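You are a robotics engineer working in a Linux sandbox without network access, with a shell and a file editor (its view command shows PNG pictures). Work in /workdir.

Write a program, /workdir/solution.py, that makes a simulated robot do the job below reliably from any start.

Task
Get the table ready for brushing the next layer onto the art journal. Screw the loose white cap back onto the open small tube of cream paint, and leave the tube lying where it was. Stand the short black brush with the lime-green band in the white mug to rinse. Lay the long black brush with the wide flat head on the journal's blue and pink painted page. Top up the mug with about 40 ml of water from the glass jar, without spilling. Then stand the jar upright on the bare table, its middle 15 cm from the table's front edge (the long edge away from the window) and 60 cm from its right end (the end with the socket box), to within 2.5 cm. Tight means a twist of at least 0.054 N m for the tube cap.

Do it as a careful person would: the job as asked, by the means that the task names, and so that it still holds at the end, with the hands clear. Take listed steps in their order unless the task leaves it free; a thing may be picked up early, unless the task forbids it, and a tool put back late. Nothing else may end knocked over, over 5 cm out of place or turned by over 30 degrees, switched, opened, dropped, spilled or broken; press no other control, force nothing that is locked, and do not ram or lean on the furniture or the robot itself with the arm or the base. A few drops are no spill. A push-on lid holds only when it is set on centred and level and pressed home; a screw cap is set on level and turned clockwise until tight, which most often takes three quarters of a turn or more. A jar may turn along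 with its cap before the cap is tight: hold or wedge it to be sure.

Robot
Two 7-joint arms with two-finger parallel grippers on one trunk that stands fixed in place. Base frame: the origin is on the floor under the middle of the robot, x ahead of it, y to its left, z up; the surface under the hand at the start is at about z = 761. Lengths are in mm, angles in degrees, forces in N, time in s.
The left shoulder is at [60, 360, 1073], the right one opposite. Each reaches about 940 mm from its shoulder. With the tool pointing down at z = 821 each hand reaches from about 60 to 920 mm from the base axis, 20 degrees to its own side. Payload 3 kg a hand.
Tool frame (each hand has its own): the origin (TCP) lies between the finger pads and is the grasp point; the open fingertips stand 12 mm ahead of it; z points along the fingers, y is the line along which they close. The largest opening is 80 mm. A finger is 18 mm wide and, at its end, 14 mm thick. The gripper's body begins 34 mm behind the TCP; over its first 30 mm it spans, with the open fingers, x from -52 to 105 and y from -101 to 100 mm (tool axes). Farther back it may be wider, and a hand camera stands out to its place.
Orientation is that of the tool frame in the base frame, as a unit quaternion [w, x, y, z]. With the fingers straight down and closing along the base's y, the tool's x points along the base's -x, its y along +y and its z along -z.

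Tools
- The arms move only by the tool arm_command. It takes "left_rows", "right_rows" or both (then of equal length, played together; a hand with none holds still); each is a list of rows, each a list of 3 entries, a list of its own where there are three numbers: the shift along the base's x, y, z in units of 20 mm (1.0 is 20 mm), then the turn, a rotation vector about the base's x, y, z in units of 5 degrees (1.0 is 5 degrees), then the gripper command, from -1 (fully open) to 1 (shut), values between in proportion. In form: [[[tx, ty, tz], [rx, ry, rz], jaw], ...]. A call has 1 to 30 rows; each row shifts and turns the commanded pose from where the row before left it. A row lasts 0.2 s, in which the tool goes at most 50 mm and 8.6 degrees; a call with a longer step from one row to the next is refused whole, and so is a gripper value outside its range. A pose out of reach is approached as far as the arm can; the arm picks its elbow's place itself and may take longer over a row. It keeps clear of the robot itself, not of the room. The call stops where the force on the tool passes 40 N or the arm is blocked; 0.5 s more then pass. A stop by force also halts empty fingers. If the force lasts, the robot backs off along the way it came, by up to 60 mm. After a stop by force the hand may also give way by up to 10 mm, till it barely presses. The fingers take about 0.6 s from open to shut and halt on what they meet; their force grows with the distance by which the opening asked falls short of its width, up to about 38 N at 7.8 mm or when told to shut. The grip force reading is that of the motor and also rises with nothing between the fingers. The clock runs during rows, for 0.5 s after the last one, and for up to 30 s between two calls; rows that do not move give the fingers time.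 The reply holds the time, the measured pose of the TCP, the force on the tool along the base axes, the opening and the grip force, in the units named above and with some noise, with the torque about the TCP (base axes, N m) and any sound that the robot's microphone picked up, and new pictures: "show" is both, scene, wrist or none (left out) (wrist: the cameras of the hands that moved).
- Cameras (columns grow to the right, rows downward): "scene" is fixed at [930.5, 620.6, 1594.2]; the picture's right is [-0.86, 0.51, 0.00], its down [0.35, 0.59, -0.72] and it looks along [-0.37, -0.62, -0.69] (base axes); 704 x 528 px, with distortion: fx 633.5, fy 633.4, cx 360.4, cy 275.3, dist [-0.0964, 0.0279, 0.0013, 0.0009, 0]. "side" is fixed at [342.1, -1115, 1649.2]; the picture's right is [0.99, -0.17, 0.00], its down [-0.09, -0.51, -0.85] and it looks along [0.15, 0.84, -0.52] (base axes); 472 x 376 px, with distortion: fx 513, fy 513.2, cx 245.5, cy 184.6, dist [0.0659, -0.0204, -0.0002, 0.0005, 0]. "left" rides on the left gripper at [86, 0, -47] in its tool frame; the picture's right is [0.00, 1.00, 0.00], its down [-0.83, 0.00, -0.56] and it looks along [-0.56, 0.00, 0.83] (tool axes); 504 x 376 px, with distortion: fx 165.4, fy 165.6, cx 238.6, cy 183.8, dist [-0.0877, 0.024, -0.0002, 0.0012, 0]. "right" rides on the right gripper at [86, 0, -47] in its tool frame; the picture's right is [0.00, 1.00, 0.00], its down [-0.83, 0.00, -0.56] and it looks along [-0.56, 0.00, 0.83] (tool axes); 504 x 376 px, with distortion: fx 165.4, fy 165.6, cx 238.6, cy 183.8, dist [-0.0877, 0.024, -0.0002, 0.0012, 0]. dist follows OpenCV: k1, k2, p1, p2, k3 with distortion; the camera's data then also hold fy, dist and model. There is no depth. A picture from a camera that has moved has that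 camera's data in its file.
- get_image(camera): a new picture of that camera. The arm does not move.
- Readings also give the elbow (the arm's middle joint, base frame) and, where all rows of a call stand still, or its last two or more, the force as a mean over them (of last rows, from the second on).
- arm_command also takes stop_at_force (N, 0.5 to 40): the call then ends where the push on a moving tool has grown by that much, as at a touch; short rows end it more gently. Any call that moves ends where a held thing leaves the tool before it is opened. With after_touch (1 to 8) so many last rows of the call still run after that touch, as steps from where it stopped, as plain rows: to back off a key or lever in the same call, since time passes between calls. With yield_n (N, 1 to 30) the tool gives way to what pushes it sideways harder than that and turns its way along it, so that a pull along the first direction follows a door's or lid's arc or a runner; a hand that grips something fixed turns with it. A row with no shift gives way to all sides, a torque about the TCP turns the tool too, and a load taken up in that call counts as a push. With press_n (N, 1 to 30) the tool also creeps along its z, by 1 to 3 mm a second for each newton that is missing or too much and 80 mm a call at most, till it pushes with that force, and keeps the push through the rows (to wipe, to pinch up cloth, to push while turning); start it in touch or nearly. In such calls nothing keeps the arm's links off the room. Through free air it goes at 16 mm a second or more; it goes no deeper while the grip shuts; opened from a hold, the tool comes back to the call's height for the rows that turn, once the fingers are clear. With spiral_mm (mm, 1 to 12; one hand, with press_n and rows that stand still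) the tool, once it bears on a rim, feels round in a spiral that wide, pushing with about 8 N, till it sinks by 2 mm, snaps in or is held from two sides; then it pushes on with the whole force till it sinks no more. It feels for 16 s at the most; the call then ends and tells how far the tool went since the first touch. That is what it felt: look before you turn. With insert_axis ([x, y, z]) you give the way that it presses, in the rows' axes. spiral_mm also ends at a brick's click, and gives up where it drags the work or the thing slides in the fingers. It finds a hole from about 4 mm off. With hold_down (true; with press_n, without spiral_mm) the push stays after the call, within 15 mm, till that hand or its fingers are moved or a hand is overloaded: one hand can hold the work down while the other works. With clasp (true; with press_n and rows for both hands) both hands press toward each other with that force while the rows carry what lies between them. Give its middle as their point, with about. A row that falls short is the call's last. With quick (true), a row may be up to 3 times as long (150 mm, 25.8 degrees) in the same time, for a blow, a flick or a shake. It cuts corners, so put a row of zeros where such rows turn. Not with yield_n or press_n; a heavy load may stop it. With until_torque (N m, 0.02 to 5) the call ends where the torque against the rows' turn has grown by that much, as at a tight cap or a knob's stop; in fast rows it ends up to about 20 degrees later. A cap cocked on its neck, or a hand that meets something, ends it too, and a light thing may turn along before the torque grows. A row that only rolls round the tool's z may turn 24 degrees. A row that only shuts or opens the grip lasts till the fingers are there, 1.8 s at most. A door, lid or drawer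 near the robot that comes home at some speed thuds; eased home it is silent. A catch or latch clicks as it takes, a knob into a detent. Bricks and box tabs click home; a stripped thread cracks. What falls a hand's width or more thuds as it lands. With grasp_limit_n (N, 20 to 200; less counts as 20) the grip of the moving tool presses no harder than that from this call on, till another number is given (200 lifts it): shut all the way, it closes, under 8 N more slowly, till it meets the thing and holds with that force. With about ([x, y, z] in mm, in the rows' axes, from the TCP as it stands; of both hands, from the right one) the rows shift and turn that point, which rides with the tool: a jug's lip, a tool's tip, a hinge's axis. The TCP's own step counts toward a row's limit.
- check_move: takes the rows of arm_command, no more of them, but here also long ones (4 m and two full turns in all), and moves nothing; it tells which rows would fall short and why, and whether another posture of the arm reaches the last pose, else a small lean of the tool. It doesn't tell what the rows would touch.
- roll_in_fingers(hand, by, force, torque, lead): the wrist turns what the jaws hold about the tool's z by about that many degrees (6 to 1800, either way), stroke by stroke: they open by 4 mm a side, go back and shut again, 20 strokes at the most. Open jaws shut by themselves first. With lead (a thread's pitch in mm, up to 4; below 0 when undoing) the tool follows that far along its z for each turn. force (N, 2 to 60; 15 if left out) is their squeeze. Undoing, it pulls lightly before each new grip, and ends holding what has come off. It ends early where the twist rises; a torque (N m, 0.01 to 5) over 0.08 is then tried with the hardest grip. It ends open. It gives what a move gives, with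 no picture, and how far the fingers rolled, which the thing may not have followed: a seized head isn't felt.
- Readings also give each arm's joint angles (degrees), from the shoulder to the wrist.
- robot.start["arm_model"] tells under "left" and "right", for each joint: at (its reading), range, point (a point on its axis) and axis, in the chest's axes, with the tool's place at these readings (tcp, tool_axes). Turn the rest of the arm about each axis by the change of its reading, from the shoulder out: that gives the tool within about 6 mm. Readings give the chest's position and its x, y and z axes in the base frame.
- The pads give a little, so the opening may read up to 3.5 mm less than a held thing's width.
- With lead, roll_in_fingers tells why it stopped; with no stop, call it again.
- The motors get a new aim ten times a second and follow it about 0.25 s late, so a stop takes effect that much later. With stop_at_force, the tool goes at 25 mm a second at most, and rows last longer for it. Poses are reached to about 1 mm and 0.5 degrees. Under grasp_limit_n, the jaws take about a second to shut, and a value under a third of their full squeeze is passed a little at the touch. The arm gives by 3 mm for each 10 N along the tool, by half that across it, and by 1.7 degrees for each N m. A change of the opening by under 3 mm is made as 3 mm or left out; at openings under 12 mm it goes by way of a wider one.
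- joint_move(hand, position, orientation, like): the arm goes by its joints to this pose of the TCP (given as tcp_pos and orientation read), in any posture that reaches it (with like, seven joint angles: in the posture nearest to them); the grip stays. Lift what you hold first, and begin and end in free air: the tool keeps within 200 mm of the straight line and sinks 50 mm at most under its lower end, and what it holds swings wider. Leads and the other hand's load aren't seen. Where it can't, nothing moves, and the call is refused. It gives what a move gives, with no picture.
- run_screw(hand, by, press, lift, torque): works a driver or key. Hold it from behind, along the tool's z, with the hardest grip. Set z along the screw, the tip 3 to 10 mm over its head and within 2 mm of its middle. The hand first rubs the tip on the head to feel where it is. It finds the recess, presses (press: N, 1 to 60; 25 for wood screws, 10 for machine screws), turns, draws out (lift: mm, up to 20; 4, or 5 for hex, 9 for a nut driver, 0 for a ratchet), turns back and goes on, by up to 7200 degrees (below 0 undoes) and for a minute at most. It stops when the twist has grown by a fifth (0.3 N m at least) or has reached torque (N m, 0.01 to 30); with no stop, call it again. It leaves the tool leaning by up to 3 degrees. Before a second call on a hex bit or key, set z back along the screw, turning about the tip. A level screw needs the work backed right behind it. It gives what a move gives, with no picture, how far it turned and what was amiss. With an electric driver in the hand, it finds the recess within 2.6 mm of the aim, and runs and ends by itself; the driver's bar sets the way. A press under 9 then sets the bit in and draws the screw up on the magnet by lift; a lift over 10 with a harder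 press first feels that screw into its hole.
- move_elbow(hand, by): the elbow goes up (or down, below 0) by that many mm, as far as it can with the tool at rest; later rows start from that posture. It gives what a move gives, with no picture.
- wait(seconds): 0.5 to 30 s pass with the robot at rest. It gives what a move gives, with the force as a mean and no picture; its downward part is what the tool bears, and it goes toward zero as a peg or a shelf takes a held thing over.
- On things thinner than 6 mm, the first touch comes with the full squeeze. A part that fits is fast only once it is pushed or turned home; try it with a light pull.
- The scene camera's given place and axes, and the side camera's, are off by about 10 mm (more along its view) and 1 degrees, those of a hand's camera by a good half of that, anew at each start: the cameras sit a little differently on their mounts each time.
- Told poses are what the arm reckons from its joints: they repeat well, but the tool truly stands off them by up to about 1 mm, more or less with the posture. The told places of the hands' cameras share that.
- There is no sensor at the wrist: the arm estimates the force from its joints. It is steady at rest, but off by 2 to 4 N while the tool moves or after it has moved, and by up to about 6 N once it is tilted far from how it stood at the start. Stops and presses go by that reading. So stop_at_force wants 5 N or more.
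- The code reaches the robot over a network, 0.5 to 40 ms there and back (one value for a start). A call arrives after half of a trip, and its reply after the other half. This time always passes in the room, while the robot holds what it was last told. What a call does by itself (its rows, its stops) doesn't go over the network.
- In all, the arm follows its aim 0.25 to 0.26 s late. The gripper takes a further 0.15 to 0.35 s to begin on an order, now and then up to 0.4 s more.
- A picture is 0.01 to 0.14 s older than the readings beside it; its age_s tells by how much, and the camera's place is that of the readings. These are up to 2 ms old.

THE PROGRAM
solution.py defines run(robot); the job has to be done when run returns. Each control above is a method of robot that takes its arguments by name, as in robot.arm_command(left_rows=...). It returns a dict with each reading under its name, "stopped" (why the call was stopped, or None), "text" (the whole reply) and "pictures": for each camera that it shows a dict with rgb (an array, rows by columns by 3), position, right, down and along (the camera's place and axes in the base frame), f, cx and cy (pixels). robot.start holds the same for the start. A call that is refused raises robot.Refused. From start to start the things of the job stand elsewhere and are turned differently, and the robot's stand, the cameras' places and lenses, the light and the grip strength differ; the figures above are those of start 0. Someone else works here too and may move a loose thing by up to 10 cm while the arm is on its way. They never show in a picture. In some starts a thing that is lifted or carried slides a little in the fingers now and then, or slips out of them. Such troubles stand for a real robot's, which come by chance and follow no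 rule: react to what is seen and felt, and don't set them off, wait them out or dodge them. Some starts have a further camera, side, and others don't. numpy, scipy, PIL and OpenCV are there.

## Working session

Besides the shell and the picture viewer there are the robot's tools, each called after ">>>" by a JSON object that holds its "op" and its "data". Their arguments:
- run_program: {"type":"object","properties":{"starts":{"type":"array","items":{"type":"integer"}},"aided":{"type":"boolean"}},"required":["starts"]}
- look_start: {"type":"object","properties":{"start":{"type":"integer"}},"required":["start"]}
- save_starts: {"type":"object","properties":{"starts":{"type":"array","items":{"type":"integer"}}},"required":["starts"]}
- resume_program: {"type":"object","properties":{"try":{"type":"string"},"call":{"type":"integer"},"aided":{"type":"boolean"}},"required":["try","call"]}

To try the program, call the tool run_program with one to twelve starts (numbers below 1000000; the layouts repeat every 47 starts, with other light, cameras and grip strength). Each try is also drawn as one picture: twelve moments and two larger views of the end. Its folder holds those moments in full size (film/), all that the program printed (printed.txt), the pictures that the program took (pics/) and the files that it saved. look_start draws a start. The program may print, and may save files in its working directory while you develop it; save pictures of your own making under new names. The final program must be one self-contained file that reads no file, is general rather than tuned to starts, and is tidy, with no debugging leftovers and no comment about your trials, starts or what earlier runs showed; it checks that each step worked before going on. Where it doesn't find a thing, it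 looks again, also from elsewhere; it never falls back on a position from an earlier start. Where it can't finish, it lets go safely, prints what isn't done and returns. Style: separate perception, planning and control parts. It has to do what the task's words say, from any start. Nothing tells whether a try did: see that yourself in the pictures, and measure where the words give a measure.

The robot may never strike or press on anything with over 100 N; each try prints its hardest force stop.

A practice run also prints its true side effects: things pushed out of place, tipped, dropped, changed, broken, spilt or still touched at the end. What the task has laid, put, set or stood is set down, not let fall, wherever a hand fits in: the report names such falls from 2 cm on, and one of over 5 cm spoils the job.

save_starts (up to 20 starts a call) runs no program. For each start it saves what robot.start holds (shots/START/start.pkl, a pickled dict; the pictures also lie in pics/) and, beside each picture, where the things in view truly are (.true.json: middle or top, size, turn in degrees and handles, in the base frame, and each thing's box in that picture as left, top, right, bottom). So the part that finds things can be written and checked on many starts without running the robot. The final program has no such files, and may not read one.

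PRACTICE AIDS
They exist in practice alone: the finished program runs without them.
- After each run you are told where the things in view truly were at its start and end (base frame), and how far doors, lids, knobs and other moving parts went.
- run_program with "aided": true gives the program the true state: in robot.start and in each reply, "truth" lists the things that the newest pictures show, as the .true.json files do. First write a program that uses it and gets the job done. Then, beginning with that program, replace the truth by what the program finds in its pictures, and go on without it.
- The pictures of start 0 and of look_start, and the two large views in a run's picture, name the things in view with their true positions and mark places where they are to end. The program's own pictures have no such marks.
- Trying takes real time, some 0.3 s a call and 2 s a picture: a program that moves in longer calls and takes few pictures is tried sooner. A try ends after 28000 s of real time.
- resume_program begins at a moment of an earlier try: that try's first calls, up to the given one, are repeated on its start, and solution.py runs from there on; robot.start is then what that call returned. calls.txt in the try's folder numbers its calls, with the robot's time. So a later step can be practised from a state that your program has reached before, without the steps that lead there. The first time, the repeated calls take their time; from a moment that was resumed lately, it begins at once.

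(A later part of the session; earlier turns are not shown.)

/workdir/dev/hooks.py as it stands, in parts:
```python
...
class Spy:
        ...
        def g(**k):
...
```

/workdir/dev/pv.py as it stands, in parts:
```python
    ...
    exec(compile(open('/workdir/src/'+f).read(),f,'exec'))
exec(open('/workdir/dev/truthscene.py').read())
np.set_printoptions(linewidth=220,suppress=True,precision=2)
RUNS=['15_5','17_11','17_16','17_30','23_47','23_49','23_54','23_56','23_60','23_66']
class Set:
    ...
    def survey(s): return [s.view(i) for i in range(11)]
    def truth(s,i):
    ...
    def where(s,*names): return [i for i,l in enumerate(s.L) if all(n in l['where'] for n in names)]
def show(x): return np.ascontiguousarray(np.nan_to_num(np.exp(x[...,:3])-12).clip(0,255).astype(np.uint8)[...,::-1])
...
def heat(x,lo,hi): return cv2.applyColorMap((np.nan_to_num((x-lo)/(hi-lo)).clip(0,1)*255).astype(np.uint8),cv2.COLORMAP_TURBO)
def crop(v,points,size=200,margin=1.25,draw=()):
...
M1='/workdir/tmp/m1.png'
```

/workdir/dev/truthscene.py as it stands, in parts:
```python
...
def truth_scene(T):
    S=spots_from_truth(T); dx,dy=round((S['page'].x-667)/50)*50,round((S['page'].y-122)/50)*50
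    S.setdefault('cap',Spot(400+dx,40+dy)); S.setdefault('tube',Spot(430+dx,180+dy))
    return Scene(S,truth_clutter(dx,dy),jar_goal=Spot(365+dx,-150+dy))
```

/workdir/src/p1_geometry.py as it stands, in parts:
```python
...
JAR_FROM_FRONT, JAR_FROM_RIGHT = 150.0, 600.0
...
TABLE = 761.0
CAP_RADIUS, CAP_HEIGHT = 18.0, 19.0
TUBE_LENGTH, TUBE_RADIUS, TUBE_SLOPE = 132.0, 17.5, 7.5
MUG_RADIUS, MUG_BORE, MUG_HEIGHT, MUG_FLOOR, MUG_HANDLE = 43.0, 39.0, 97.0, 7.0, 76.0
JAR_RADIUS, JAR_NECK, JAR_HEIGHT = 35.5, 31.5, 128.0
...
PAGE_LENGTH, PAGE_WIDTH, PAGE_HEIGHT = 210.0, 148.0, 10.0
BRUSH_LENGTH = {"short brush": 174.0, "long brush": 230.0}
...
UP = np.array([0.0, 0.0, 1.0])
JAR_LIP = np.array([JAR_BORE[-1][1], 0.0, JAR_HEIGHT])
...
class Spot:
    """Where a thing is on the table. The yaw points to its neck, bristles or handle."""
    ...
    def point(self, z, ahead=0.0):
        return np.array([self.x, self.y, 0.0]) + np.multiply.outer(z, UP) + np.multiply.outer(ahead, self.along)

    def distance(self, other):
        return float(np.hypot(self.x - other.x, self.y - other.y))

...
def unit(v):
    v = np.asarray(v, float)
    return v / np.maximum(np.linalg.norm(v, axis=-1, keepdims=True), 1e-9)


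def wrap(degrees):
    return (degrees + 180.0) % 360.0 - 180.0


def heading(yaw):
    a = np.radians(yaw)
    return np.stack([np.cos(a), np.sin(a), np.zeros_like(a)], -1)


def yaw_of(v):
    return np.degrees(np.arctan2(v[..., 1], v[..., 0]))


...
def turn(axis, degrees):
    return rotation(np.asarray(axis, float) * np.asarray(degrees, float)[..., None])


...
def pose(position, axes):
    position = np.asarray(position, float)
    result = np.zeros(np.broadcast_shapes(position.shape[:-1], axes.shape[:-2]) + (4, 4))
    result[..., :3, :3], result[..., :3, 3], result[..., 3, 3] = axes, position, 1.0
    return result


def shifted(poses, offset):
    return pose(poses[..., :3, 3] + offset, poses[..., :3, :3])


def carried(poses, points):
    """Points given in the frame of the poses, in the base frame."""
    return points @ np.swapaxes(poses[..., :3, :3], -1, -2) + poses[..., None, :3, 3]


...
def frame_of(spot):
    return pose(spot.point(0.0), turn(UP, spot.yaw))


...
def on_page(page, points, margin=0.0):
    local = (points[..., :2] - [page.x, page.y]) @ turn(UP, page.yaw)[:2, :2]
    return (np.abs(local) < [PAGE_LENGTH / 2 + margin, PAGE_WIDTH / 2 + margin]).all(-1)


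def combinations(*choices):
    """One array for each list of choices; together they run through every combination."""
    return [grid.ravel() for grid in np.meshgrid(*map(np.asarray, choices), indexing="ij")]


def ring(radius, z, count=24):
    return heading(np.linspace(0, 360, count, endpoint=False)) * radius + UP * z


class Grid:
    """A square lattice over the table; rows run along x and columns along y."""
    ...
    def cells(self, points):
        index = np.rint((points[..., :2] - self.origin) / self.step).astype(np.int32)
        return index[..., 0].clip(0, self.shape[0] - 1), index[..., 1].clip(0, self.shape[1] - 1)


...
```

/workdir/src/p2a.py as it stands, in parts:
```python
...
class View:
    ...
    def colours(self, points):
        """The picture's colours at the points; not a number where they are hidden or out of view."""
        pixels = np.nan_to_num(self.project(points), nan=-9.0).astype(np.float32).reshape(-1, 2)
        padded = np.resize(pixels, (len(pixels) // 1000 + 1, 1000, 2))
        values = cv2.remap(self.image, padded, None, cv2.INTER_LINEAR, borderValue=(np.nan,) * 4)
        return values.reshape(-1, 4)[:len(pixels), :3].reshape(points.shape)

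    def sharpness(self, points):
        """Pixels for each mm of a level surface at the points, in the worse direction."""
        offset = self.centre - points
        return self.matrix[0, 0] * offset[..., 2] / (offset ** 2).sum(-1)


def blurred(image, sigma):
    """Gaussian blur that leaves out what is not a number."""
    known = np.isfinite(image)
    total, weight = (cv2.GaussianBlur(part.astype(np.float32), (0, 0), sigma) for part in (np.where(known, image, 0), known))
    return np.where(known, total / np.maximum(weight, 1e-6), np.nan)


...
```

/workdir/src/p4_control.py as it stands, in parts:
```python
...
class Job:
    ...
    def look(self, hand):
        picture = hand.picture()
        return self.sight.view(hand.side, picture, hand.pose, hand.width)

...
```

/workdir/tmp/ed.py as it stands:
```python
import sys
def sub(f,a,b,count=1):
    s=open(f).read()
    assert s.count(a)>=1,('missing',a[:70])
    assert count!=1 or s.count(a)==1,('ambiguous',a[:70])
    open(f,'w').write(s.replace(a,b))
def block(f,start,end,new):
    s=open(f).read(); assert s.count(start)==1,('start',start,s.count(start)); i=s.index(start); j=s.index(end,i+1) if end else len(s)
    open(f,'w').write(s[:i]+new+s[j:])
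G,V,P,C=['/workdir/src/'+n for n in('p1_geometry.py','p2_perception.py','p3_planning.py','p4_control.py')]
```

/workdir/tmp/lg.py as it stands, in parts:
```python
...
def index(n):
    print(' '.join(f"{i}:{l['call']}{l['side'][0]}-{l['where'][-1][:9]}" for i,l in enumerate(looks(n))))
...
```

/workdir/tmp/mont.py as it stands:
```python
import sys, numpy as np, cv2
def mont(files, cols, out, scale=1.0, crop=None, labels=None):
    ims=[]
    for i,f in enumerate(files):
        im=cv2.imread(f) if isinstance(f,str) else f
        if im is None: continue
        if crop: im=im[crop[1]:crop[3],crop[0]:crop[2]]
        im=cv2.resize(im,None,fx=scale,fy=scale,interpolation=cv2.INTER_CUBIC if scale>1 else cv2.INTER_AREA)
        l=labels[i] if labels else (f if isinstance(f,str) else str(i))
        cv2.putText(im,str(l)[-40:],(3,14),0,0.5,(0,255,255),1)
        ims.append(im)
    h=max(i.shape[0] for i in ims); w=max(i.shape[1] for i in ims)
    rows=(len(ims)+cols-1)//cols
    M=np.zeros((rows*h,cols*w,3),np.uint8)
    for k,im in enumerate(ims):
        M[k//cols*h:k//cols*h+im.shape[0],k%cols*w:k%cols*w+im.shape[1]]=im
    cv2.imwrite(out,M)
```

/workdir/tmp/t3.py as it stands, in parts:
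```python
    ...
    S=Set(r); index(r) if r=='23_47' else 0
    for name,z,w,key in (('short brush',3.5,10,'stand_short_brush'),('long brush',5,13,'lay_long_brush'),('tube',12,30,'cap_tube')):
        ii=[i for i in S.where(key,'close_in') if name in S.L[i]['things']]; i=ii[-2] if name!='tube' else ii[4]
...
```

View /workdir/tmp/m1.png

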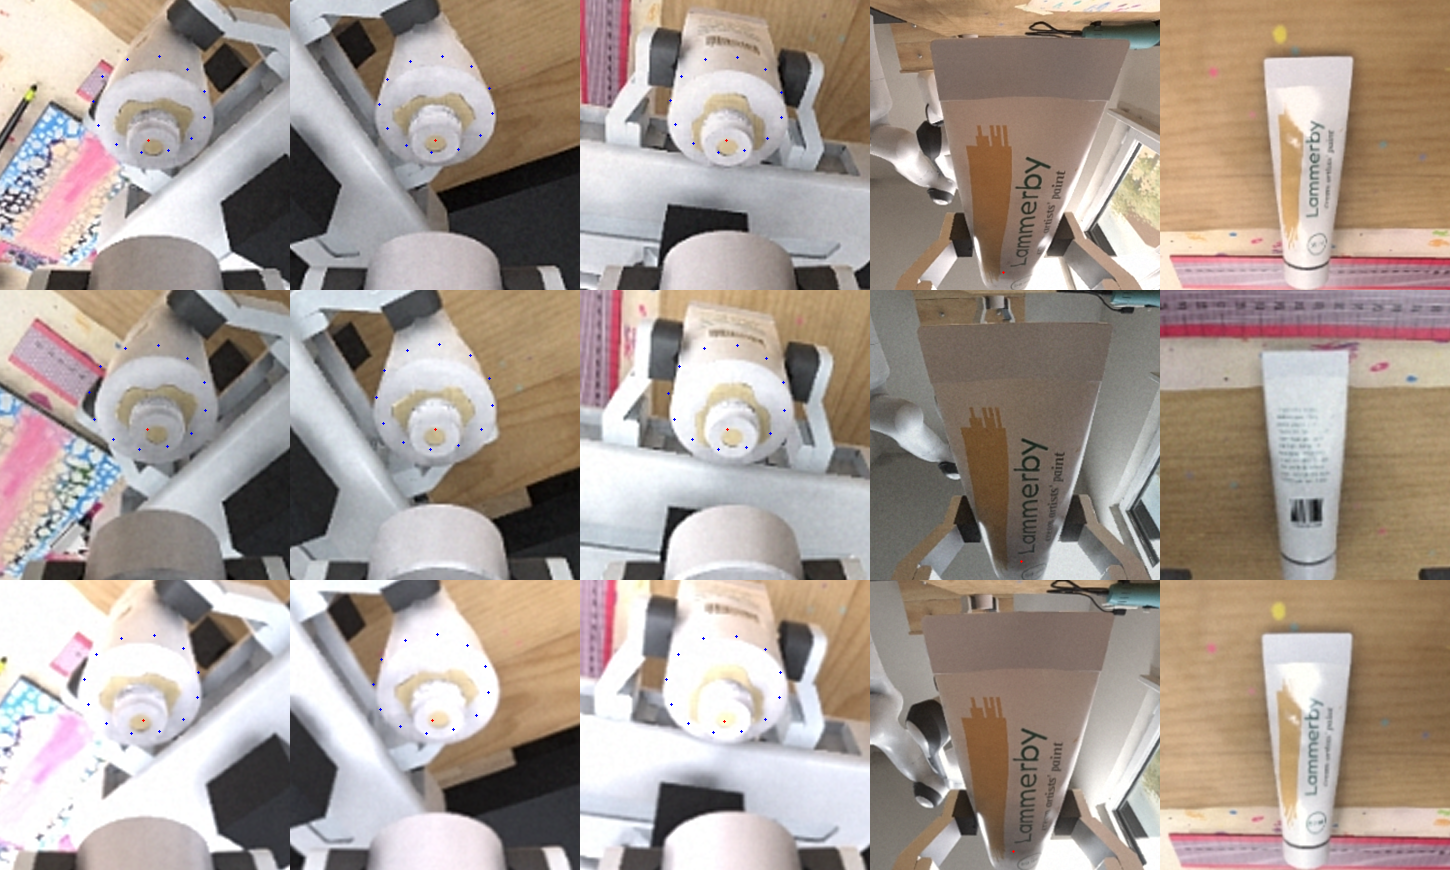

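```bash
cd /workdir; cat > src/p2b.py <<'EOF'


# ---- how the things look. A tone weighs the three colours so that the expected contrast comes to about 1.

DARK, PALE, GLASS = np.array([[-0.45, -0.45, 0], [-1.4, 0, 2.8], [-3.0, 0, 5]])
LIME, PINK, BLUE, VIOLET, TAN = np.array([[-0.5, 2, -1.5], [2.0, -4, 2], [-2.5, 0, 2.5], [0, -4, 4.0], [-3.0, 8, -5]])
X_AXIS, Y_AXIS = np.eye(3)[:2]


@dataclass
class Cue:
    """Pairs of points in a thing's frame. The first of each pair shows more of the tone than the second."""
    more: np.ndarray
    less: np.ndarray
    tone: np.ndarray
    weight: float = 1.0


def points_at(x, y, z):
    return np.stack(combinations(*map(np.atleast_1d, (x, y, z))), -1).astype(float)


def border(points, outward, tone, gap, weight=1.0):
    return Cue(points - gap * outward, points + gap * outward, tone, weight)


def flanks(eye, centres, widths, depths, tone, gap, weight=1.0):
    """Both outlines of a rod as the eye sees them; its half width lies along y."""
    outward = unit(np.cross(centres[-1] - centres[0], centres - eye))
    reach = np.sqrt(widths ** 2 * outward[..., 1] ** 2 + depths ** 2 * (1 - outward[..., 1] ** 2))[..., None]
    more, less = (np.concatenate([centres + outward * offset, centres - outward * offset], -2)
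                  for offset in ((reach - gap).clip(0), reach + gap))
    return Cue(more, less, tone, weight)


def drum_outline(eye, radius, height):
    """The outline of an upright cylinder, and the level directions away from it."""
    outward = ring(1, 0, 32)
    facing = ((eye - outward * radius) * outward).sum(-1, keepdims=True) > 0
    return outward * radius + UP * height * ~facing, outward


def cap_cues(eye, gap):
    return [border(*drum_outline(eye, CAP_RADIUS - 0.3, CAP_HEIGHT - 1.5), PALE, gap),
            Cue(ring(9, CAP_HEIGHT), ring(CAP_RADIUS + 12, 6), PALE, 0.5)]


def tube_cues(eye, gap):
    along = np.linspace(-61, 46, 14)
    centres = along[:, None] * [1, 0, np.tan(np.radians(TUBE_SLOPE))] + UP * 10.5
    widths, depths = np.interp(along, [-65, 50], [23, TUBE_RADIUS]), np.interp(along, [-53, 0, 50], [1, 11.5, TUBE_RADIUS])
    stripe = points_at([-25, -10, 5, 20], -10, 0) + np.outer([14, 19, 23, 27], UP)
    return [flanks(eye, centres[:7], widths[:7], depths[:7], PALE, gap), flanks(eye, centres[7:], widths[7:], depths[7:], PALE, gap),
            border(points_at(-65, np.linspace(-20, 20, 7), 1.5), -X_AXIS, PALE, gap),
            Cue(stripe, stripe * [1, -1, 1], TAN, 0.4)]


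def handle_cue(eye, along, radii, height, gap):
    radii = np.interp(along, *radii)
    return flanks(eye, points_at(along, 0, height), radii, radii, DARK, gap, 2.0)


def lime_band_cues(eye, gap, stop, height=4.5):
    """The short brush's handle, from its end up to the stop."""
    band = points_at([-76.5, -73.5, -70.5], 0, height)
    return [handle_cue(eye, np.linspace(-64, stop, 12), ([-86, 20, 47], [2.8, 4.6, 4.2]), height, gap),
            Cue(band, band + X_AXIS * 17, LIME), border(points_at(-67.5, 0, height), X_AXIS, LIME, gap, 0.3)]


def short_brush_cues(eye, gap):
    return lime_band_cues(eye, gap, 43) + [border(points_at(47, [-1, 1], 7), X_AXIS, DARK, gap, 0.5),
                                           Cue(points_at(83, [-2, 2], 4), points_at(62, [-1, 1], 5), PINK, 0.5)]


def long_brush_cues(eye, gap):
    along = np.r_[np.linspace(-110, 2, 12), 38, 45, 52]
    head = points_at(109, [-6, -2, 2, 6], 5)
    return [handle_cue(eye, along, ([-115, -10, 57], [3, 5.8, 5]), 6, gap),
            border(points_at([-115, 57], 0, 7), np.outer([-1, 1], X_AXIS), DARK, gap, 0.7),
            Cue(np.vstack([head, head]), np.vstack([head - X_AXIS * 15, head + X_AXIS * 16]), DARK)]


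def mug_cues(eye, gap):
    outward = ring(1, 0, 40)
    return [Cue(ring(MUG_BORE - gap, MUG_HEIGHT, 40), ring(MUG_BORE + min(gap, 2), MUG_HEIGHT, 40), DARK, 2.0),
            Cue(outward * 26 + UP * MUG_HEIGHT, ring(MUG_BORE + 2, MUG_HEIGHT, 40), DARK)]


def jar_cues(eye, gap):
    radii, rim = np.full(6, JAR_RADIUS), JAR_LIP[0] + 1.5
    base = turn(UP, yaw_of(eye[..., 0, :]))[..., None, :, :] @ heading(np.linspace(-60, 60, 12))[..., None]
    return [flanks(eye, points_at(0, 0, np.linspace(12, 48, 6)), radii, radii, DARK * 2, gap),
            border(base[..., 0] * JAR_RADIUS + UP * 5, base[..., 0], DARK * 2, gap, 0.6),
            Cue(np.vstack([ring(rim, JAR_HEIGHT - 0.5)] * 2),
                np.vstack([ring(rim + side * (1.5 + gap), JAR_HEIGHT - 0.5) for side in (-1, 1)]), GLASS, 1.5)]


def page_cues(eye, gap):
    along, top = np.linspace(-95, 95, 20), PAGE_HEIGHT
    sides, ends = points_at(along, [-PAGE_WIDTH / 2, PAGE_WIDTH / 2], top), points_at([-PAGE_LENGTH / 2, PAGE_LENGTH / 2], np.linspace(-70, 70, 15), top)
    return [border(sides, np.sign(sides * Y_AXIS), VIOLET, gap), border(ends, np.sign(ends * X_AXIS), VIOLET, gap),
            Cue(points_at(along, [-64, 64], top), points_at(along, [-6, 6], top), BLUE)]


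@dataclass
class Looks:
    """How a thing is searched for: as a patch of one tone in a top view at some height, then by its cues."""
    cues: object
    tone: np.ndarray
    height: float
    length: float
    width: float
    surround: float
    ahead: float = 0.0
    least: float = 0.4

    @property
    def round(self):
        return self.length == self.width


LOOKS = {"page": Looks(page_cues, VIOLET, PAGE_HEIGHT, PAGE_LENGTH, PAGE_WIDTH, 12),
         "mug": Looks(mug_cues, DARK, MUG_HEIGHT, 76, 76, 5),
         "jar": Looks(jar_cues, DARK, 20, 68, 68, 14),
         "tube": Looks(tube_cues, PALE, 12, 118, 39, 10, -5),
         "cap": Looks(cap_cues, PALE, 15, 34, 34, 10),
         "short brush": Looks(short_brush_cues, DARK, 4.5, 114, 7, 6, -10),
         "long brush": Looks(long_brush_cues, DARK, 6, 172, 9, 6, -29)}


# ---- finding things

def evidence(views, cues, frames, spread=0.0):
    """How well the views bear out the cues in each of the frames, from -1 to 1, and the share of them that is seen."""
    total = weight = seen = 0.0
    for view in views:
        eye = carried(np.linalg.inv(frames), view.centre[None])
        pixel = float(np.linalg.norm(eye, axis=-1).mean()) / view.matrix[0, 0]
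        parts = cues(eye, max(spread, 1.1 * pixel))
        pairs = [np.stack(np.broadcast_arrays(carried(frames, cue.more), carried(frames, cue.less))) for cue in parts]
        more, less = view.colours(np.concatenate(pairs, -2))
        counts = [pair.shape[-2] for pair in pairs]
        support = np.tanh(((more - less) * np.repeat([cue.tone for cue in parts], counts, 0)).sum(-1))
        shares = np.isfinite(support) * np.repeat([cue.weight / count for cue, count in zip(parts, counts)], counts)
        total = total + (np.nan_to_num(support) * shares).sum(-1) / pixel ** 2
        weight = weight + shares.sum(-1) / pixel ** 2
        seen = np.maximum(seen, shares.sum(-1) / sum(cue.weight for cue in parts))
    return total / np.maximum(weight, 1e-9) * np.minimum(1, seen / 0.4), seen


def climb(score, start, scales, steps):
    """Pattern search for the best parameters, by ever smaller steps; score takes parameter sets and the step."""
    best = np.array(start, float)
    moves = np.stack(combinations(*[[0.0, -scale, scale] if scale else [0.0] for scale in scales]), -1)
    for step in steps:
        for _ in range(4):
            choice = int(np.argmax(score(best + moves * step, step)))
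            best = best + moves[choice] * step
            if not choice:
                break
    return best


def top_view(views, grid, z, tone):
    """The tone that most views show on a level plane, each view taken against its own surroundings."""
    points = grid.points(z)
    layers = np.array([np.where(view.sharpness(points) > 0.14, view.colours(points) @ tone, np.nan) for view in views], np.float32)
    coarse = [blurred(layer[::6, ::6], 10 / grid.step) for layer in layers]
    layers -= [cv2.resize(np.nan_to_num(layer, nan=np.nan_to_num(layer).sum() / max(np.isfinite(layer).sum(), 1)), grid.shape[::-1])
               for layer in coarse]
    return median_of(layers)


def median_of(layers):
    """The median along the first axis, leaving out what is not a number."""
    ordered, count = np.sort(layers, 0), np.isfinite(layers).sum(0)[None]
    return sum(np.take_along_axis(ordered, index.clip(0), 0)[0] for index in ((count - 1) // 2, count // 2)) / 2


def likely_spots(views, looks, grid, floor, count):
    """The places and turns at which the thing's patch stands out most in the top view."""
    image = np.nan_to_num(top_view(views, grid, floor + looks.height, looks.tone)).clip(-1.2, 1.2)
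    reach = int((np.hypot(looks.length, looks.width) / 2 + looks.surround) / grid.step) + 1
    offsets = np.moveaxis(np.mgrid[-reach:reach + 1, -reach:reach + 1], 0, -1) * grid.step
    yaws, responses = [0.0] if looks.round else np.arange(0, 180, min(8, 0.6 * np.degrees(looks.width / looks.length) + 1.5)), []
    for yaw in yaws:
        local = np.abs(offsets @ turn(UP, yaw)[:2, :2])
        outside = np.linalg.norm(local, axis=-1) - looks.width / 2 if looks.round else (local - [looks.length / 2, looks.width / 2]).max(-1)
        inner, outer = (0.5 - outside / grid.step).clip(0, 1), (0.5 - (outside - looks.surround) / grid.step).clip(0, 1)
        responses.append(cv2.filter2D(image, -1, inner / inner.sum() - (outer - inner) / (outer - inner).sum()))
    best, turns, spots = np.max(responses, 0), np.argmax(responses, 0), []
    places = grid.points(0)
    for _ in range(count):
        cell = np.unravel_index(best.argmax(), best.shape)
        for yaw in [0.0] if looks.round else yaws[turns[cell]] + np.array([0, 180]):
            spots.append(Spot(*(places[cell] - looks.ahead * heading(yaw))[:2], wrap(yaw)))
        best[np.linalg.norm(places - places[cell], axis=-1) < max(looks.width / 2, 20)] = -np.inf
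    return spots


def resting_frames(name, places, page):
    """Frames of a thing at places given as x, y and yaw. It may lie on the journal, and a brush may lean on it."""
    frames = pose(places * [1, 1, 0] + UP * TABLE, turn(UP, places[:, 2]))
    if page is None or name in ("page", "mug", "jar"):
        return frames
    along = np.linspace(-0.5, 0.5, 21) * BRUSH_LENGTH.get(name, 0.0)
    over = on_page(page, carried(frames.mean(0), np.outer(along, X_AXIS)), -2)
    if over[10] or not over.any():
        return shifted(frames, UP * PAGE_HEIGHT * over[10])
    edge = along[over][np.abs(along[over]).argmin()]
    slope = PAGE_HEIGHT / (edge + np.sign(edge) * along[-1])
    return frames @ pose(UP * abs(slope) * along[-1], turn(-Y_AXIS, np.degrees(slope)))


def fitted(views, name, spot, page, steps=(3.0, 1.5, 0.7, 0.3)):
    """The spot near the given one that the views bear out best, and how well they do."""
    looks = LOOKS[name]

    def score(places, spread):
        return evidence(views, looks.cues, resting_frames(name, places, page), spread)[0]

    best = climb(score, [spot.x, spot.y, spot.yaw], [1, 1, 0 if looks.round else np.degrees(2 / looks.length)], steps)
    return Spot(*map(float, best)), float(score(best[None], 0.0)[0])


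def search(views, name, grid, page, count=6):
    """The best fit of the thing anywhere on the grid, and how good it is."""
    looks = LOOKS[name]
    floors = [TABLE] if page is None or name in ("page", "mug", "jar") else [TABLE, TABLE + PAGE_HEIGHT]
    spots = [spot for floor in floors for spot in likely_spots(views, looks, grid, floor, count)]
    rough = sorted((fitted(views, name, spot, page, (4.0,)) for spot in spots), key=lambda fit: -fit[1])
    return sorted((fitted(views, name, spot, page) for spot, _ in rough[:4]), key=lambda fit: -fit[1])
EOF
cat > tmp/t5.py <<'EOF'
import sys; sys.path.insert(0,'/workdir/dev')
from pv import *
names=sys.argv[1].split(',') if len(sys.argv)>1 and sys.argv[1]!='all' else list(LOOKS)
def err(f,t,name):
    d=(f.point(0.)-t.point(0.))@turn(UP,0 if LOOKS[name].round else t.yaw); a=0 if LOOKS[name].round else wrap(f.yaw-t.yaw)
    if name=='page': a=(a+90)%180-90
    return '%.1f,%.1f,%.1f'%(d[0],d[1],a)
if __name__=='__main__':
  G=Grid(220,1080,-560,560,2.0)
  for r in (sys.argv[2:] or RUNS):
    S=Set(r); V=S.survey(); T=S.spots(); out=[]; t0=time.time()
    for n in names:
        F=search(V,n,G,T['page']); f,s=F[0]; o=[b for a,b in F if a.distance(f)>15 or abs(wrap(a.yaw-f.yaw))>30 and n!='page']
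        out.append('%s %.2f/%.2f [%s]'%(n[:4],s,o[0] if o else 0,err(f,T[n],n)))
    print(r,*out,round(time.time()-t0),flush=True)
EOF
python tmp/t5.py
```

```text
15_5 page 0.21/0.19 [421.5,280.7,-3.1] mug 0.75/0.42 [1.6,1.1,0.0] jar 0.58/0.13 [0.3,0.9,0.0] tube 0.85/0.38 [0.1,-0.4,-0.4] cap 0.74/0.51 [0.8,0.7,0.0] shor 0.78/0.53 [-3.1,0.5,0.3] long 0.68/0.44 [-3.2,-1.3,-0.5] 8
17_11 page 0.20/0.19 [-1.9,549.3,81.5] mug 0.67/0.19 [-0.3,1.8,0.0] jar 0.57/0.18 [1.6,0.2,0.0] tube 0.81/0.42 [-1.3,-0.8,-0.1] cap 0.79/0.47 [0.4,0.3,0.0] shor 0.65/0.39 [-4.7,-0.6,-0.3] long 0.65/0.35 [-0.5,-0.0,-0.1] 8
17_16 page 0.20/0.11 [44.0,121.9,4.9] mug 0.65/0.39 [-1.1,1.2,0.0] jar 0.60/0.17 [0.7,1.1,0.0] tube 0.32/0.29 [323.2,-549.8,-180.0] cap 0.77/0.48 [0.4,-0.3,0.0] shor 0.34/0.33 [765.3,-59.1,100.2] long 0.24/0.24 [446.8,-186.7,70.9] 8
17_30 page 0.20/0.10 [43.9,120.6,4.3] mug 0.57/0.40 [1.5,1.1,0.0] jar 0.50/0.33 [0.5,1.2,0.0] tube 0.79/0.26 [-1.8,-0.2,0.4] cap 0.78/0.50 [0.2,0.5,0.0] shor 0.21/0.21 [-268.0,744.3,-3.7] long 0.23/0.23 [-402.6,189.9,90.5] 7
23_47 page 0.18/0.17 [44.6,119.5,4.1] mug 0.70/0.42 [0.1,-0.5,0.0] jar 0.64/0.17 [0.7,1.5,0.0] tube 0.83/0.38 [-0.2,0.0,-0.3] cap 0.77/0.52 [1.3,0.4,0.0] shor 0.44/0.42 [226.3,-264.9,155.0] long 0.70/0.44 [-2.4,-1.4,-0.5] 7
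23_49 page 0.20/0.18 [45.1,119.0,4.0] mug 0.70/0.45 [-1.5,0.7,0.0] jar 0.55/0.19 [1.2,0.5,0.0] tube 0.79/0.49 [0.5,-0.4,-0.4] cap 0.75/0.51 [1.3,0.7,0.0] shor 0.72/0.48 [-3.5,0.4,-0.0] long 0.24/0.22 [178.4,543.1,37.4] 7
23_54 page 0.26/0.19 [79.0,-548.8,2.6] mug 0.67/0.44 [1.2,0.1,0.0] jar 0.59/0.27 [1.1,0.2,0.0] tube 0.77/0.38 [-1.2,-1.5,0.0] cap 0.69/0.46 [0.7,-1.5,0.0] shor 0.71/0.50 [-3.4,-0.6,0.5] long 0.61/0.00 [-2.5,0.2,-0.5] 8
23_56 page 0.19/0.19 [108.3,492.5,-11.6] mug 0.73/0.41 [-1.6,0.9,0.0] jar 0.55/0.28 [-0.8,0.2,0.0] tube 0.81/0.51 [-0.5,0.0,-0.4] cap 0.76/0.51 [0.9,0.8,0.0] shor 0.75/0.46 [-3.9,1.2,-0.5] long 0.75/0.00 [-2.2,0.6,-0.3] 8
23_60 page 0.23/0.18 [75.8,-551.9,0.5] mug 0.62/0.42 [-1.2,-0.9,0.0] jar 0.47/0.27 [-2.0,-1.5,0.0] tube 0.74/0.36 [-2.1,-0.8,-0.6] cap 0.72/0.45 [-0.8,-1.8,0.0] shor 0.62/0.40 [-4.0,-1.0,-0.2] long 0.69/0.39 [-3.2,-1.3,-0.5] 8
23_66 page 0.18/0.16 [44.3,118.7,4.4] mug 0.64/0.45 [-0.2,-2.8,0.0] jar 0.61/0.13 [-0.3,-1.6,0.0] tube 0.79/0.34 [-1.5,-1.1,0.0] cap 0.75/0.48 [0.0,-1.7,0.0] shor 0.69/0.46 [-5.6,0.5,0.6] long 0.70/0.45 [-2.1,-0.9,0.1] 8
```

```bash
cd /workdir; cat > tmp/t6.py <<'EOF'
import sys; sys.path.insert(0,'/workdir/dev')
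from pv import *
G=Grid(220,1080,-560,560,2.0); ims=[]
for r,n in (('17_16','page'),('17_16','long brush'),('23_47','page'),('23_47','short brush')):
    S=Set(r); V=S.survey(); T=S.spots(); L=LOOKS[n]
    im=heat(top_view(V,G,TABLE+L.height,L.tone),-1.5,1.5)
    for s in likely_spots(V,L,G,TABLE,6): c=G.cells(s.point(0.)); cv2.circle(im,(int(c[1]),int(c[0])),4,(255,255,255),1)
    ims.append(top(im)); print(r,n,T[n],fitted(V,n,T[n],T['page']))
mont(ims,2,M1,1.1)
EOF
python tmp/t6.py
```

```text
17_16 page Spot(x=667.0, y=222.0, yaw=1.0) (Spot(x=667.0, y=220.89999999999998, yaw=0.8362977728197648), 0.4695370865644897)
17_16 long brush Spot(x=np.float64(702.4358513952054), y=np.float64(-214.60454523565724), yaw=-161.0) (Spot(x=704.4358513952054, y=-213.10454523565724, yaw=-161.19986899830144), 0.6100099034537549)
23_47 page Spot(x=667.0, y=122.0, yaw=1.0) (Spot(x=667.8, y=120.5, yaw=0.8362977728197648), 0.4506805507109017)
23_47 short brush Spot(x=np.float64(643.4991623233601), y=np.float64(29.09598823540506), yaw=1.0) (Spot(x=639.7991623233601, y=29.79598823540506, yaw=1.7036323799852213), 0.7635953782240691)
```

View /workdir/tmp/m1.png

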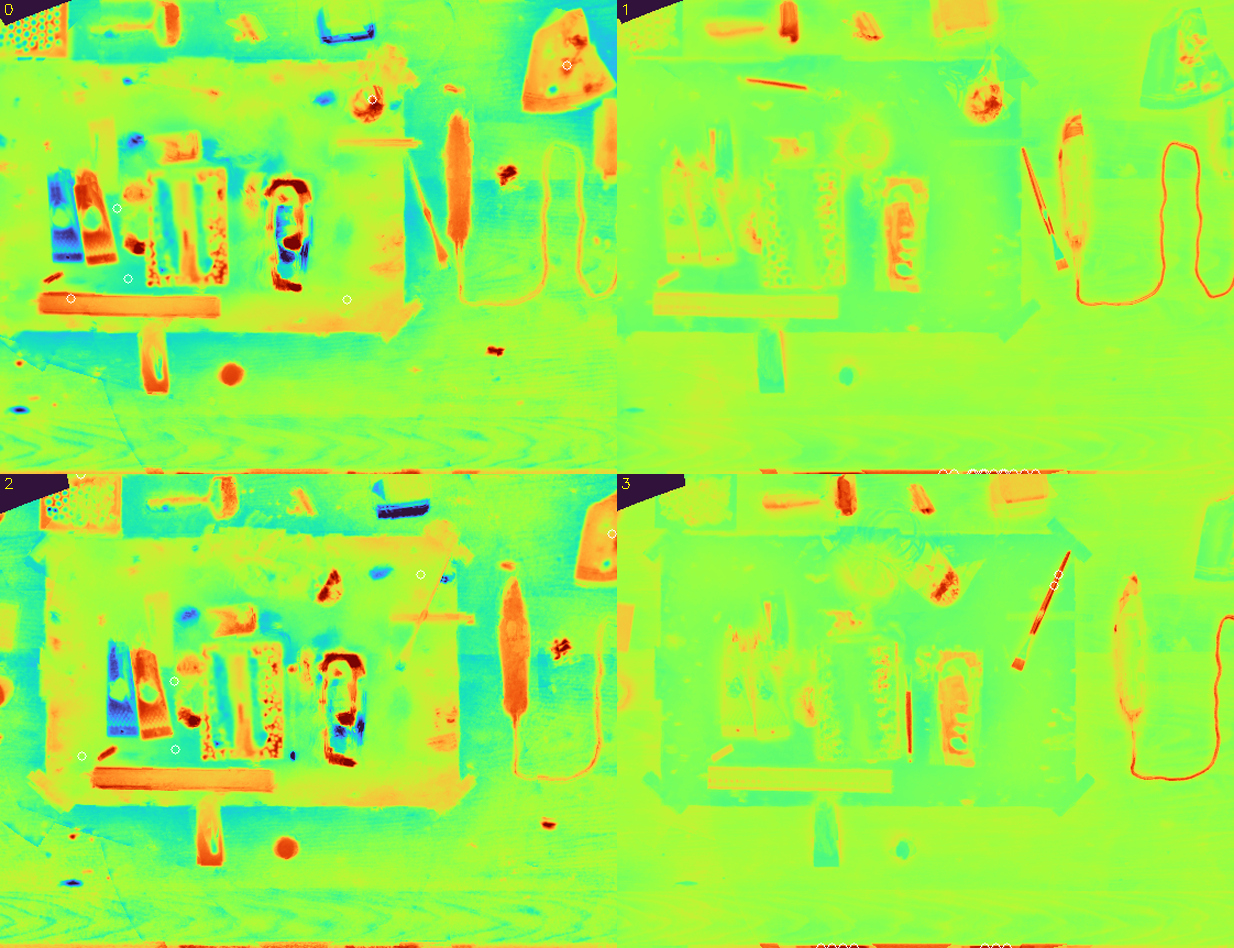

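```bash
cd /workdir; cat > tmp/e.py <<'EOF'
import sys; sys.path.insert(0,'tmp')
from ed import *
B='src/p2b.py'
sub(B,'''    ahead: float = 0.0
    least''','''    ahead: float = 0.0
    aside: float = 0.0
    least''')
sub(B,'Looks(page_cues, VIOLET, PAGE_HEIGHT, PAGE_LENGTH, PAGE_WIDTH, 12)','Looks(page_cues, BLUE, PAGE_HEIGHT, PAGE_LENGTH, 22, 16, aside=63)')
sub(B,'''        return self.length == self.width
''','''        return self.length == self.width

    def outside(self, offsets, yaw):
        """How far points lie outside the patch, given their offsets from its middle."""
        local = np.abs(np.abs(offsets @ turn(UP, yaw)[:2, :2]) - [0, self.aside])
        return np.linalg.norm(local, axis=-1) - self.width / 2 if self.round else (local - [self.length / 2, self.width / 2]).max(-1)
''')
block(B,'def likely_spots(','def resting_frames(','''def likely_spots(views, looks, grid, floor, count):
    """The places and turns at which the thing's patch stands out most in the top view."""
    image = np.nan_to_num(top_view(views, grid, floor + looks.height, looks.tone)).clip(-1.2, 1.2)
    reach = int((np.hypot(looks.length / 2, looks.width / 2 + looks.aside) + looks.surround) / grid.step) + 1
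    offsets = np.moveaxis(np.mgrid[-reach:reach + 1, -reach:reach + 1], 0, -1) * grid.step
    yaws, responses = [0.0] if looks.round else np.arange(0, 180, min(8, 35 * looks.width / looks.length + 1.5)), []
    for yaw in yaws:
        inner, outer = ((0.5 - (looks.outside(offsets, yaw) - margin) / grid.step).clip(0, 1) for margin in (0, looks.surround))
        kernel = inner / inner.sum() - (outer - inner) / (outer - inner).sum()
        responses.append(cv2.filter2D(image, -1, kernel, borderType=cv2.BORDER_CONSTANT))
    best, turns, places, spots = np.max(responses, 0), np.argmax(responses, 0), grid.points(0)[..., :2], []
    for _ in range(count):
        cell = np.unravel_index(best.argmax(), best.shape)
        yaw = yaws[turns[cell]]
        spots += [Spot(*(places[cell] - looks.ahead * heading(way)[:2]), wrap(way)) for way in [yaw, yaw + 180][:2 - looks.round]]
        offsets = places - places[cell]
        best[(looks.outside(offsets, yaw) < 5) | (np.linalg.norm(offsets, axis=-1) < 15)] = -np.inf
    return spots


''')
sub(B,'page, count=6)','page, count=8)')
EOF
python tmp/e.py; cat > src/p2c.py <<'EOF'


def mean_of(values, axis):
    known = np.isfinite(values)
    return np.where(known, values, 0).sum(axis) / np.maximum(known.sum(axis), 1)


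def table_edge(views, inside, yaws, length, reach):
    """The first straight line, going from a point towards one of the yaws, at which the wood ends. Gives a spot on it."""
    depths, outward = np.arange(0.0, reach, 2), heading(yaws)[:, None, None]
    points = inside + depths[:, None, None] * outward + np.linspace(-0.5, 0.5, 24)[:, None] * length * heading(yaws + 90)[:, None, None]
    layers = []
    for view in views:
        wood, inner, outer = (view.colours(points + offset * outward) for offset in (-12, -4, 4))
        wooden = np.exp(-((wood - wood[..., 1:2] - WOOD_TINT) ** 2).sum(-1) / 0.15 ** 2)
        layers.append(np.where(view.sharpness(points) > 0.14, wooden * np.tanh(np.linalg.norm(inner - outer, axis=-1) * 1.5), np.nan))
    strength = ndimage.gaussian_filter1d(np.nan_to_num(median_of(np.array(layers))).mean(-1), 1.5, 1)
    if strength.max() < 0.15:
        return None
    first = np.argmax(strength.max(0) > 0.5 * strength.max())
    way, depth = np.unravel_index(strength[:, :first + 12].argmax(), (len(yaws), len(depths[:first + 12])))
    print("   edge", strength.max().round(2), strength[way, depth].round(2), strength[:, :max(1,first - 6)].max().round(2), end="")
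    return Spot(*(inside + depths[depth] * heading(yaws[way]))[:2], yaws[way])


def find_jar_goal(views, page):
    front = table_edge(views, page.point(TABLE - 1) * [1, 0, 1] - X_AXIS * 150, 180 + np.arange(-8, 8.1, 0.5), 600, 450)
    if front is None:
        return None
    end = table_edge(views, front.point(TABLE - 1, -JAR_FROM_FRONT) + heading(front.yaw + 90) * 350, np.array([front.yaw + 90]), 220, 700)
    return end and Spot(*end.point(0.0, -JAR_FROM_RIGHT)[:2])


def handle_direction(views, mug):
    """The side on which the views show a thin loop beside the mug."""
    loop = np.array([[56, 0, 79], [64, 0, 76], [70, 0, 68], [72, 0, 58], [71, 0, 47], [66, 0, 37], [58, 0, 30.0]])
    yaws = np.arange(-180.0, 180, 4)
    points, ridges = carried(pose(mug.point(TABLE), turn(UP, yaws)), loop), []
    for view in views:
        across = 7.5 * unit(np.cross(np.gradient(points, axis=1), points - view.centre))
        middle, left, right = (view.colours(points + side * across) for side in (0, -1, 1))
        ridge = np.linalg.norm(2 * middle - left - right, axis=-1) - np.linalg.norm(left - right, axis=-1)
        sight = points[..., None, :] + np.arange(0, 150, 6)[:, None] * unit(view.centre - points)[..., None, :] - mug.point(TABLE)
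        hidden = ((np.linalg.norm(sight[..., :2], axis=-1) < MUG_RADIUS + 7) & (sight[..., 2] < MUG_HEIGHT + 3)).any(-1)
        ridges.append(np.where(hidden, np.nan, np.tanh(3 * ridge) * view.sharpness(points) ** 2))
    ridges = np.concatenate(ridges, 1)
    score = np.nansum(ridges, 1) / np.sqrt(np.isfinite(ridges).sum(1) + 4)
    return yaws, ndimage.gaussian_filter1d(score, 0.8, mode="wrap")
EOF
sed -i 's/G=Grid(220,1080,-560,560,2.0)/G=Grid(290,1080,-560,560,2.0)/' tmp/t5.py; python tmp/t5.py; cat > tmp/t7.py <<'EOF'
import sys; sys.path.insert(0,'/workdir/dev')
from pv import *
for r in RUNS:
    S=Set(r); V=S.survey(); T=S.spots(); g=truth_scene(list(S.truth(10).values())).jar_goal
    f=find_jar_goal(V,T['page']); y,s=handle_direction(V,T['mug']); b=y[s.argmax()]
    print(' ',r,'goal',np.round([f.x-g.x,f.y-g.y],1),'handle',wrap(b-T['mug'].yaw),s.max().round(2),s[abs(wrap(y-b))>25].max().round(2))
EOF
python tmp/t7.py
```

```text
15_5 page 0.50/0.00 [0.6,-0.8,0.1] mug 0.75/0.12 [1.6,1.1,0.0] jar 0.58/0.13 [0.3,0.9,0.0] tube 0.85/0.50 [0.1,-0.4,-0.4] cap 0.74/0.51 [0.8,0.7,0.0] shor 0.78/0.53 [-3.1,0.5,0.3] long 0.68/0.44 [-3.1,-1.3,-0.5] 10
17_11 page 0.49/0.00 [0.1,-0.8,0.1] mug 0.67/0.16 [-0.3,1.8,0.0] jar 0.57/0.18 [1.6,0.2,0.0] tube 0.81/0.54 [-1.3,-0.8,-0.1] cap 0.79/0.47 [0.4,0.3,0.0] shor 0.65/0.39 [-4.7,-0.6,-0.2] long 0.65/0.35 [-0.6,-0.1,-0.1] 10
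17_16 page 0.47/0.00 [0.2,-1.2,-0.1] mug 0.65/0.10 [-1.1,1.2,0.0] jar 0.60/0.17 [0.7,1.1,0.0] tube 0.81/0.53 [-0.8,-0.0,0.2] cap 0.77/0.48 [0.4,-0.3,0.0] shor 0.58/0.40 [-5.0,-0.2,-0.4] long 0.61/0.35 [-2.5,-0.7,-0.2] 9
17_30 page 0.45/0.00 [-0.5,-1.1,-0.0] mug 0.57/0.15 [1.5,1.1,0.0] jar 0.50/0.33 [0.5,1.2,0.0] tube 0.79/0.48 [-1.8,-0.2,0.4] cap 0.78/0.50 [0.2,0.5,0.0] shor 0.54/0.37 [-2.3,0.9,0.5] long 0.53/0.38 [-1.8,1.1,0.1] 10
23_47 page 0.45/0.00 [0.7,-1.5,-0.2] mug 0.70/0.13 [0.1,-0.5,0.0] jar 0.64/0.18 [0.8,1.5,0.0] tube 0.83/0.50 [-0.2,0.0,-0.3] cap 0.77/0.52 [1.3,0.4,0.0] shor 0.76/0.50 [-3.5,0.7,0.5] long 0.70/0.44 [-2.2,-1.5,-0.6] 9
23_49 page 0.44/0.00 [1.6,-1.3,-0.5] mug 0.70/0.16 [-1.5,0.7,0.0] jar 0.55/0.19 [1.2,0.5,0.0] tube 0.79/0.53 [0.5,-0.4,-0.4] cap 0.75/0.51 [1.3,0.7,0.0] shor 0.73/0.49 [-3.5,0.4,0.0] long 0.61/0.36 [-1.5,-0.1,-0.4] 9
23_54 page 0.36/0.00 [-0.9,-3.8,-0.2] mug 0.67/0.12 [1.2,0.1,0.0] jar 0.59/0.18 [1.1,0.2,0.0] tube 0.77/0.43 [-1.2,-1.5,0.0] cap 0.69/0.46 [0.7,-1.5,0.0] shor 0.71/0.50 [-3.5,-0.5,0.7] long 0.61/0.39 [-2.5,0.1,-0.6] 9
23_56 page 0.47/0.00 [0.5,-1.5,-0.6] mug 0.73/0.16 [-1.6,0.9,0.0] jar 0.55/0.24 [-0.8,0.2,0.0] tube 0.81/0.51 [-0.5,0.0,-0.4] cap 0.76/0.51 [0.9,0.8,0.0] shor 0.75/0.46 [-3.9,1.2,-0.4] long 0.75/0.48 [-2.0,0.6,-0.4] 10
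23_60 page 0.44/0.00 [-0.9,-3.9,-0.3] mug 0.62/0.14 [-1.2,-0.9,0.0] jar 0.47/0.20 [-2.0,-1.5,0.0] tube 0.74/0.46 [-2.1,-0.8,-0.6] cap 0.72/0.45 [-0.8,-1.8,0.0] shor 0.62/0.40 [-4.6,-1.0,-0.2] long 0.69/0.39 [-3.2,-1.3,-0.4] 8
23_66 page 0.45/0.00 [-0.2,-2.8,-0.0] mug 0.64/0.15 [-0.2,-2.8,0.0] jar 0.61/0.13 [-0.3,-1.6,0.0] tube 0.79/0.47 [-1.5,-1.1,0.0] cap 0.75/0.48 [0.0,-1.7,0.0] shor 0.69/0.46 [-5.4,0.2,0.4] long 0.70/0.45 [-2.0,-0.8,0.1] 8Traceback (most recent call last):
  File "/workdir/tmp/t7.py", line 4, in <module>
    S=Set(r); V=S.survey(); T=S.spots(); g=truth_scene(list(S.truth(10).values())).jar_goal
                                           ~~~~~~~~~~~^^^^^^^^^^^^^^^^^^^^^^^^^^^^
  File "<string>", line 23, in truth_scene
  File "<string>", line 15, in truth_clutter
NameError: name 'Relief' is not defined
```

```bash
cd /workdir; sed -i "s#^exec(open('/workdir/dev/truthscene.py').read())#exec(compile(open('/workdir/src/p3_planning.py').read(),'p3','exec')); exec(open('/workdir/dev/truthscene.py').read())#" dev/pv.py; python tmp/t7.py; cat > tmp/t8.py <<'EOF'
import sys; sys.path.insert(0,'/workdir/dev')
from pv import *
warnings.simplefilter('ignore')
rows=[]; SS=[Set(r) for r in RUNS]; VV=[S.survey() for S in SS]
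for name,z,w,ax in (('short brush',7,10,0),('long brush',8,13,0),('page',10,14,1),('page',10,14,2)):
    acc=[]; k=5
    for S,V in zip(SS,VV):
        s,t=np.meshgrid(np.arange(-130,130,1/k),np.arange(-w,w,1/k))
        loc=np.stack([s,-t,0*s+TABLE+z] if ax==0 else [-t*3-50,s,0*s+TABLE+z] if ax==1 else [s,-t-62,0*s+TABLE+z],-1)
        P=carried(frame_of(S.spots()[name]),loc.reshape(-1,3)).reshape(s.shape+(3,))
        acc+=[np.where((v.sharpness(P)>.35)[...,None],v.colours(P),np.nan) for v in V]
    im=show(np.nanmedian(acc,0))
    for x in range(-120,121,10): cv2.line(im,((x+130)*k,0),((x+130)*k,12 if x%50==0 else 5),(0,0,255),1)
    rows.append(im)
S=Set('23_47'); S2=Set('23_60')
rows.append(np.hstack([crop(s.view(i),np.array([[560,20,765],[700,60,765.]])+[dx,0,0],325,1.0,[(carried(frame_of(s.spots()['page']),points_at(np.linspace(-105,105,9),-74,TABLE+10)),(0,0,255))]) for s,i,dx in((S,24,0),(S,25,0),(S2,24,50),(S2,25,50))]))
cv2.imwrite(M1,np.vstack(rows))
EOF
python tmp/t8.py
```

```text
   edge 0.75 0.75 0.25   edge 0.44 0.44 0.1  15_5 goal [6. 4.] handle 1.0 0.11 0.04
   edge 0.77 0.77 0.25   edge 0.4 0.4 0.08  17_11 goal [6. 2.] handle 1.0 0.13 0.03
   edge 0.75 0.75 0.24   edge 0.43 0.43 0.07  17_16 goal [6. 4.] handle 110.0 0.14 0.1
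   edge 0.75 0.75 0.23   edge 0.39 0.39 0.06  17_30 goal [6. 2.] handle 0.0 0.06 0.05
   edge 0.77 0.77 0.24   edge 0.47 0.47 0.08  23_47 goal [8. 4.] handle -4.0 0.18 0.09
   edge 0.75 0.75 0.26   edge 0.39 0.39 0.08  23_49 goal [8. 4.] handle -1.0 0.15 0.01
   edge 0.59 0.59 0.2   edge 0.48 0.48 0.07  23_54 goal [6. 2.] handle 118.0 0.07 0.04
   edge 0.6 0.6 0.21   edge 0.61 0.61 0.09  23_56 goal [6. 4.] handle 146.0 0.19 0.13
   edge 0.57 0.57 0.19   edge 0.44 0.44 0.08  23_60 goal [6. 0.] handle 7.0 0.12 0.1
   edge 0.75 0.75 0.24   edge 0.32 0.32 0.08  23_66 goal [6. 0.] handle -2.0 0.17 0.05
```

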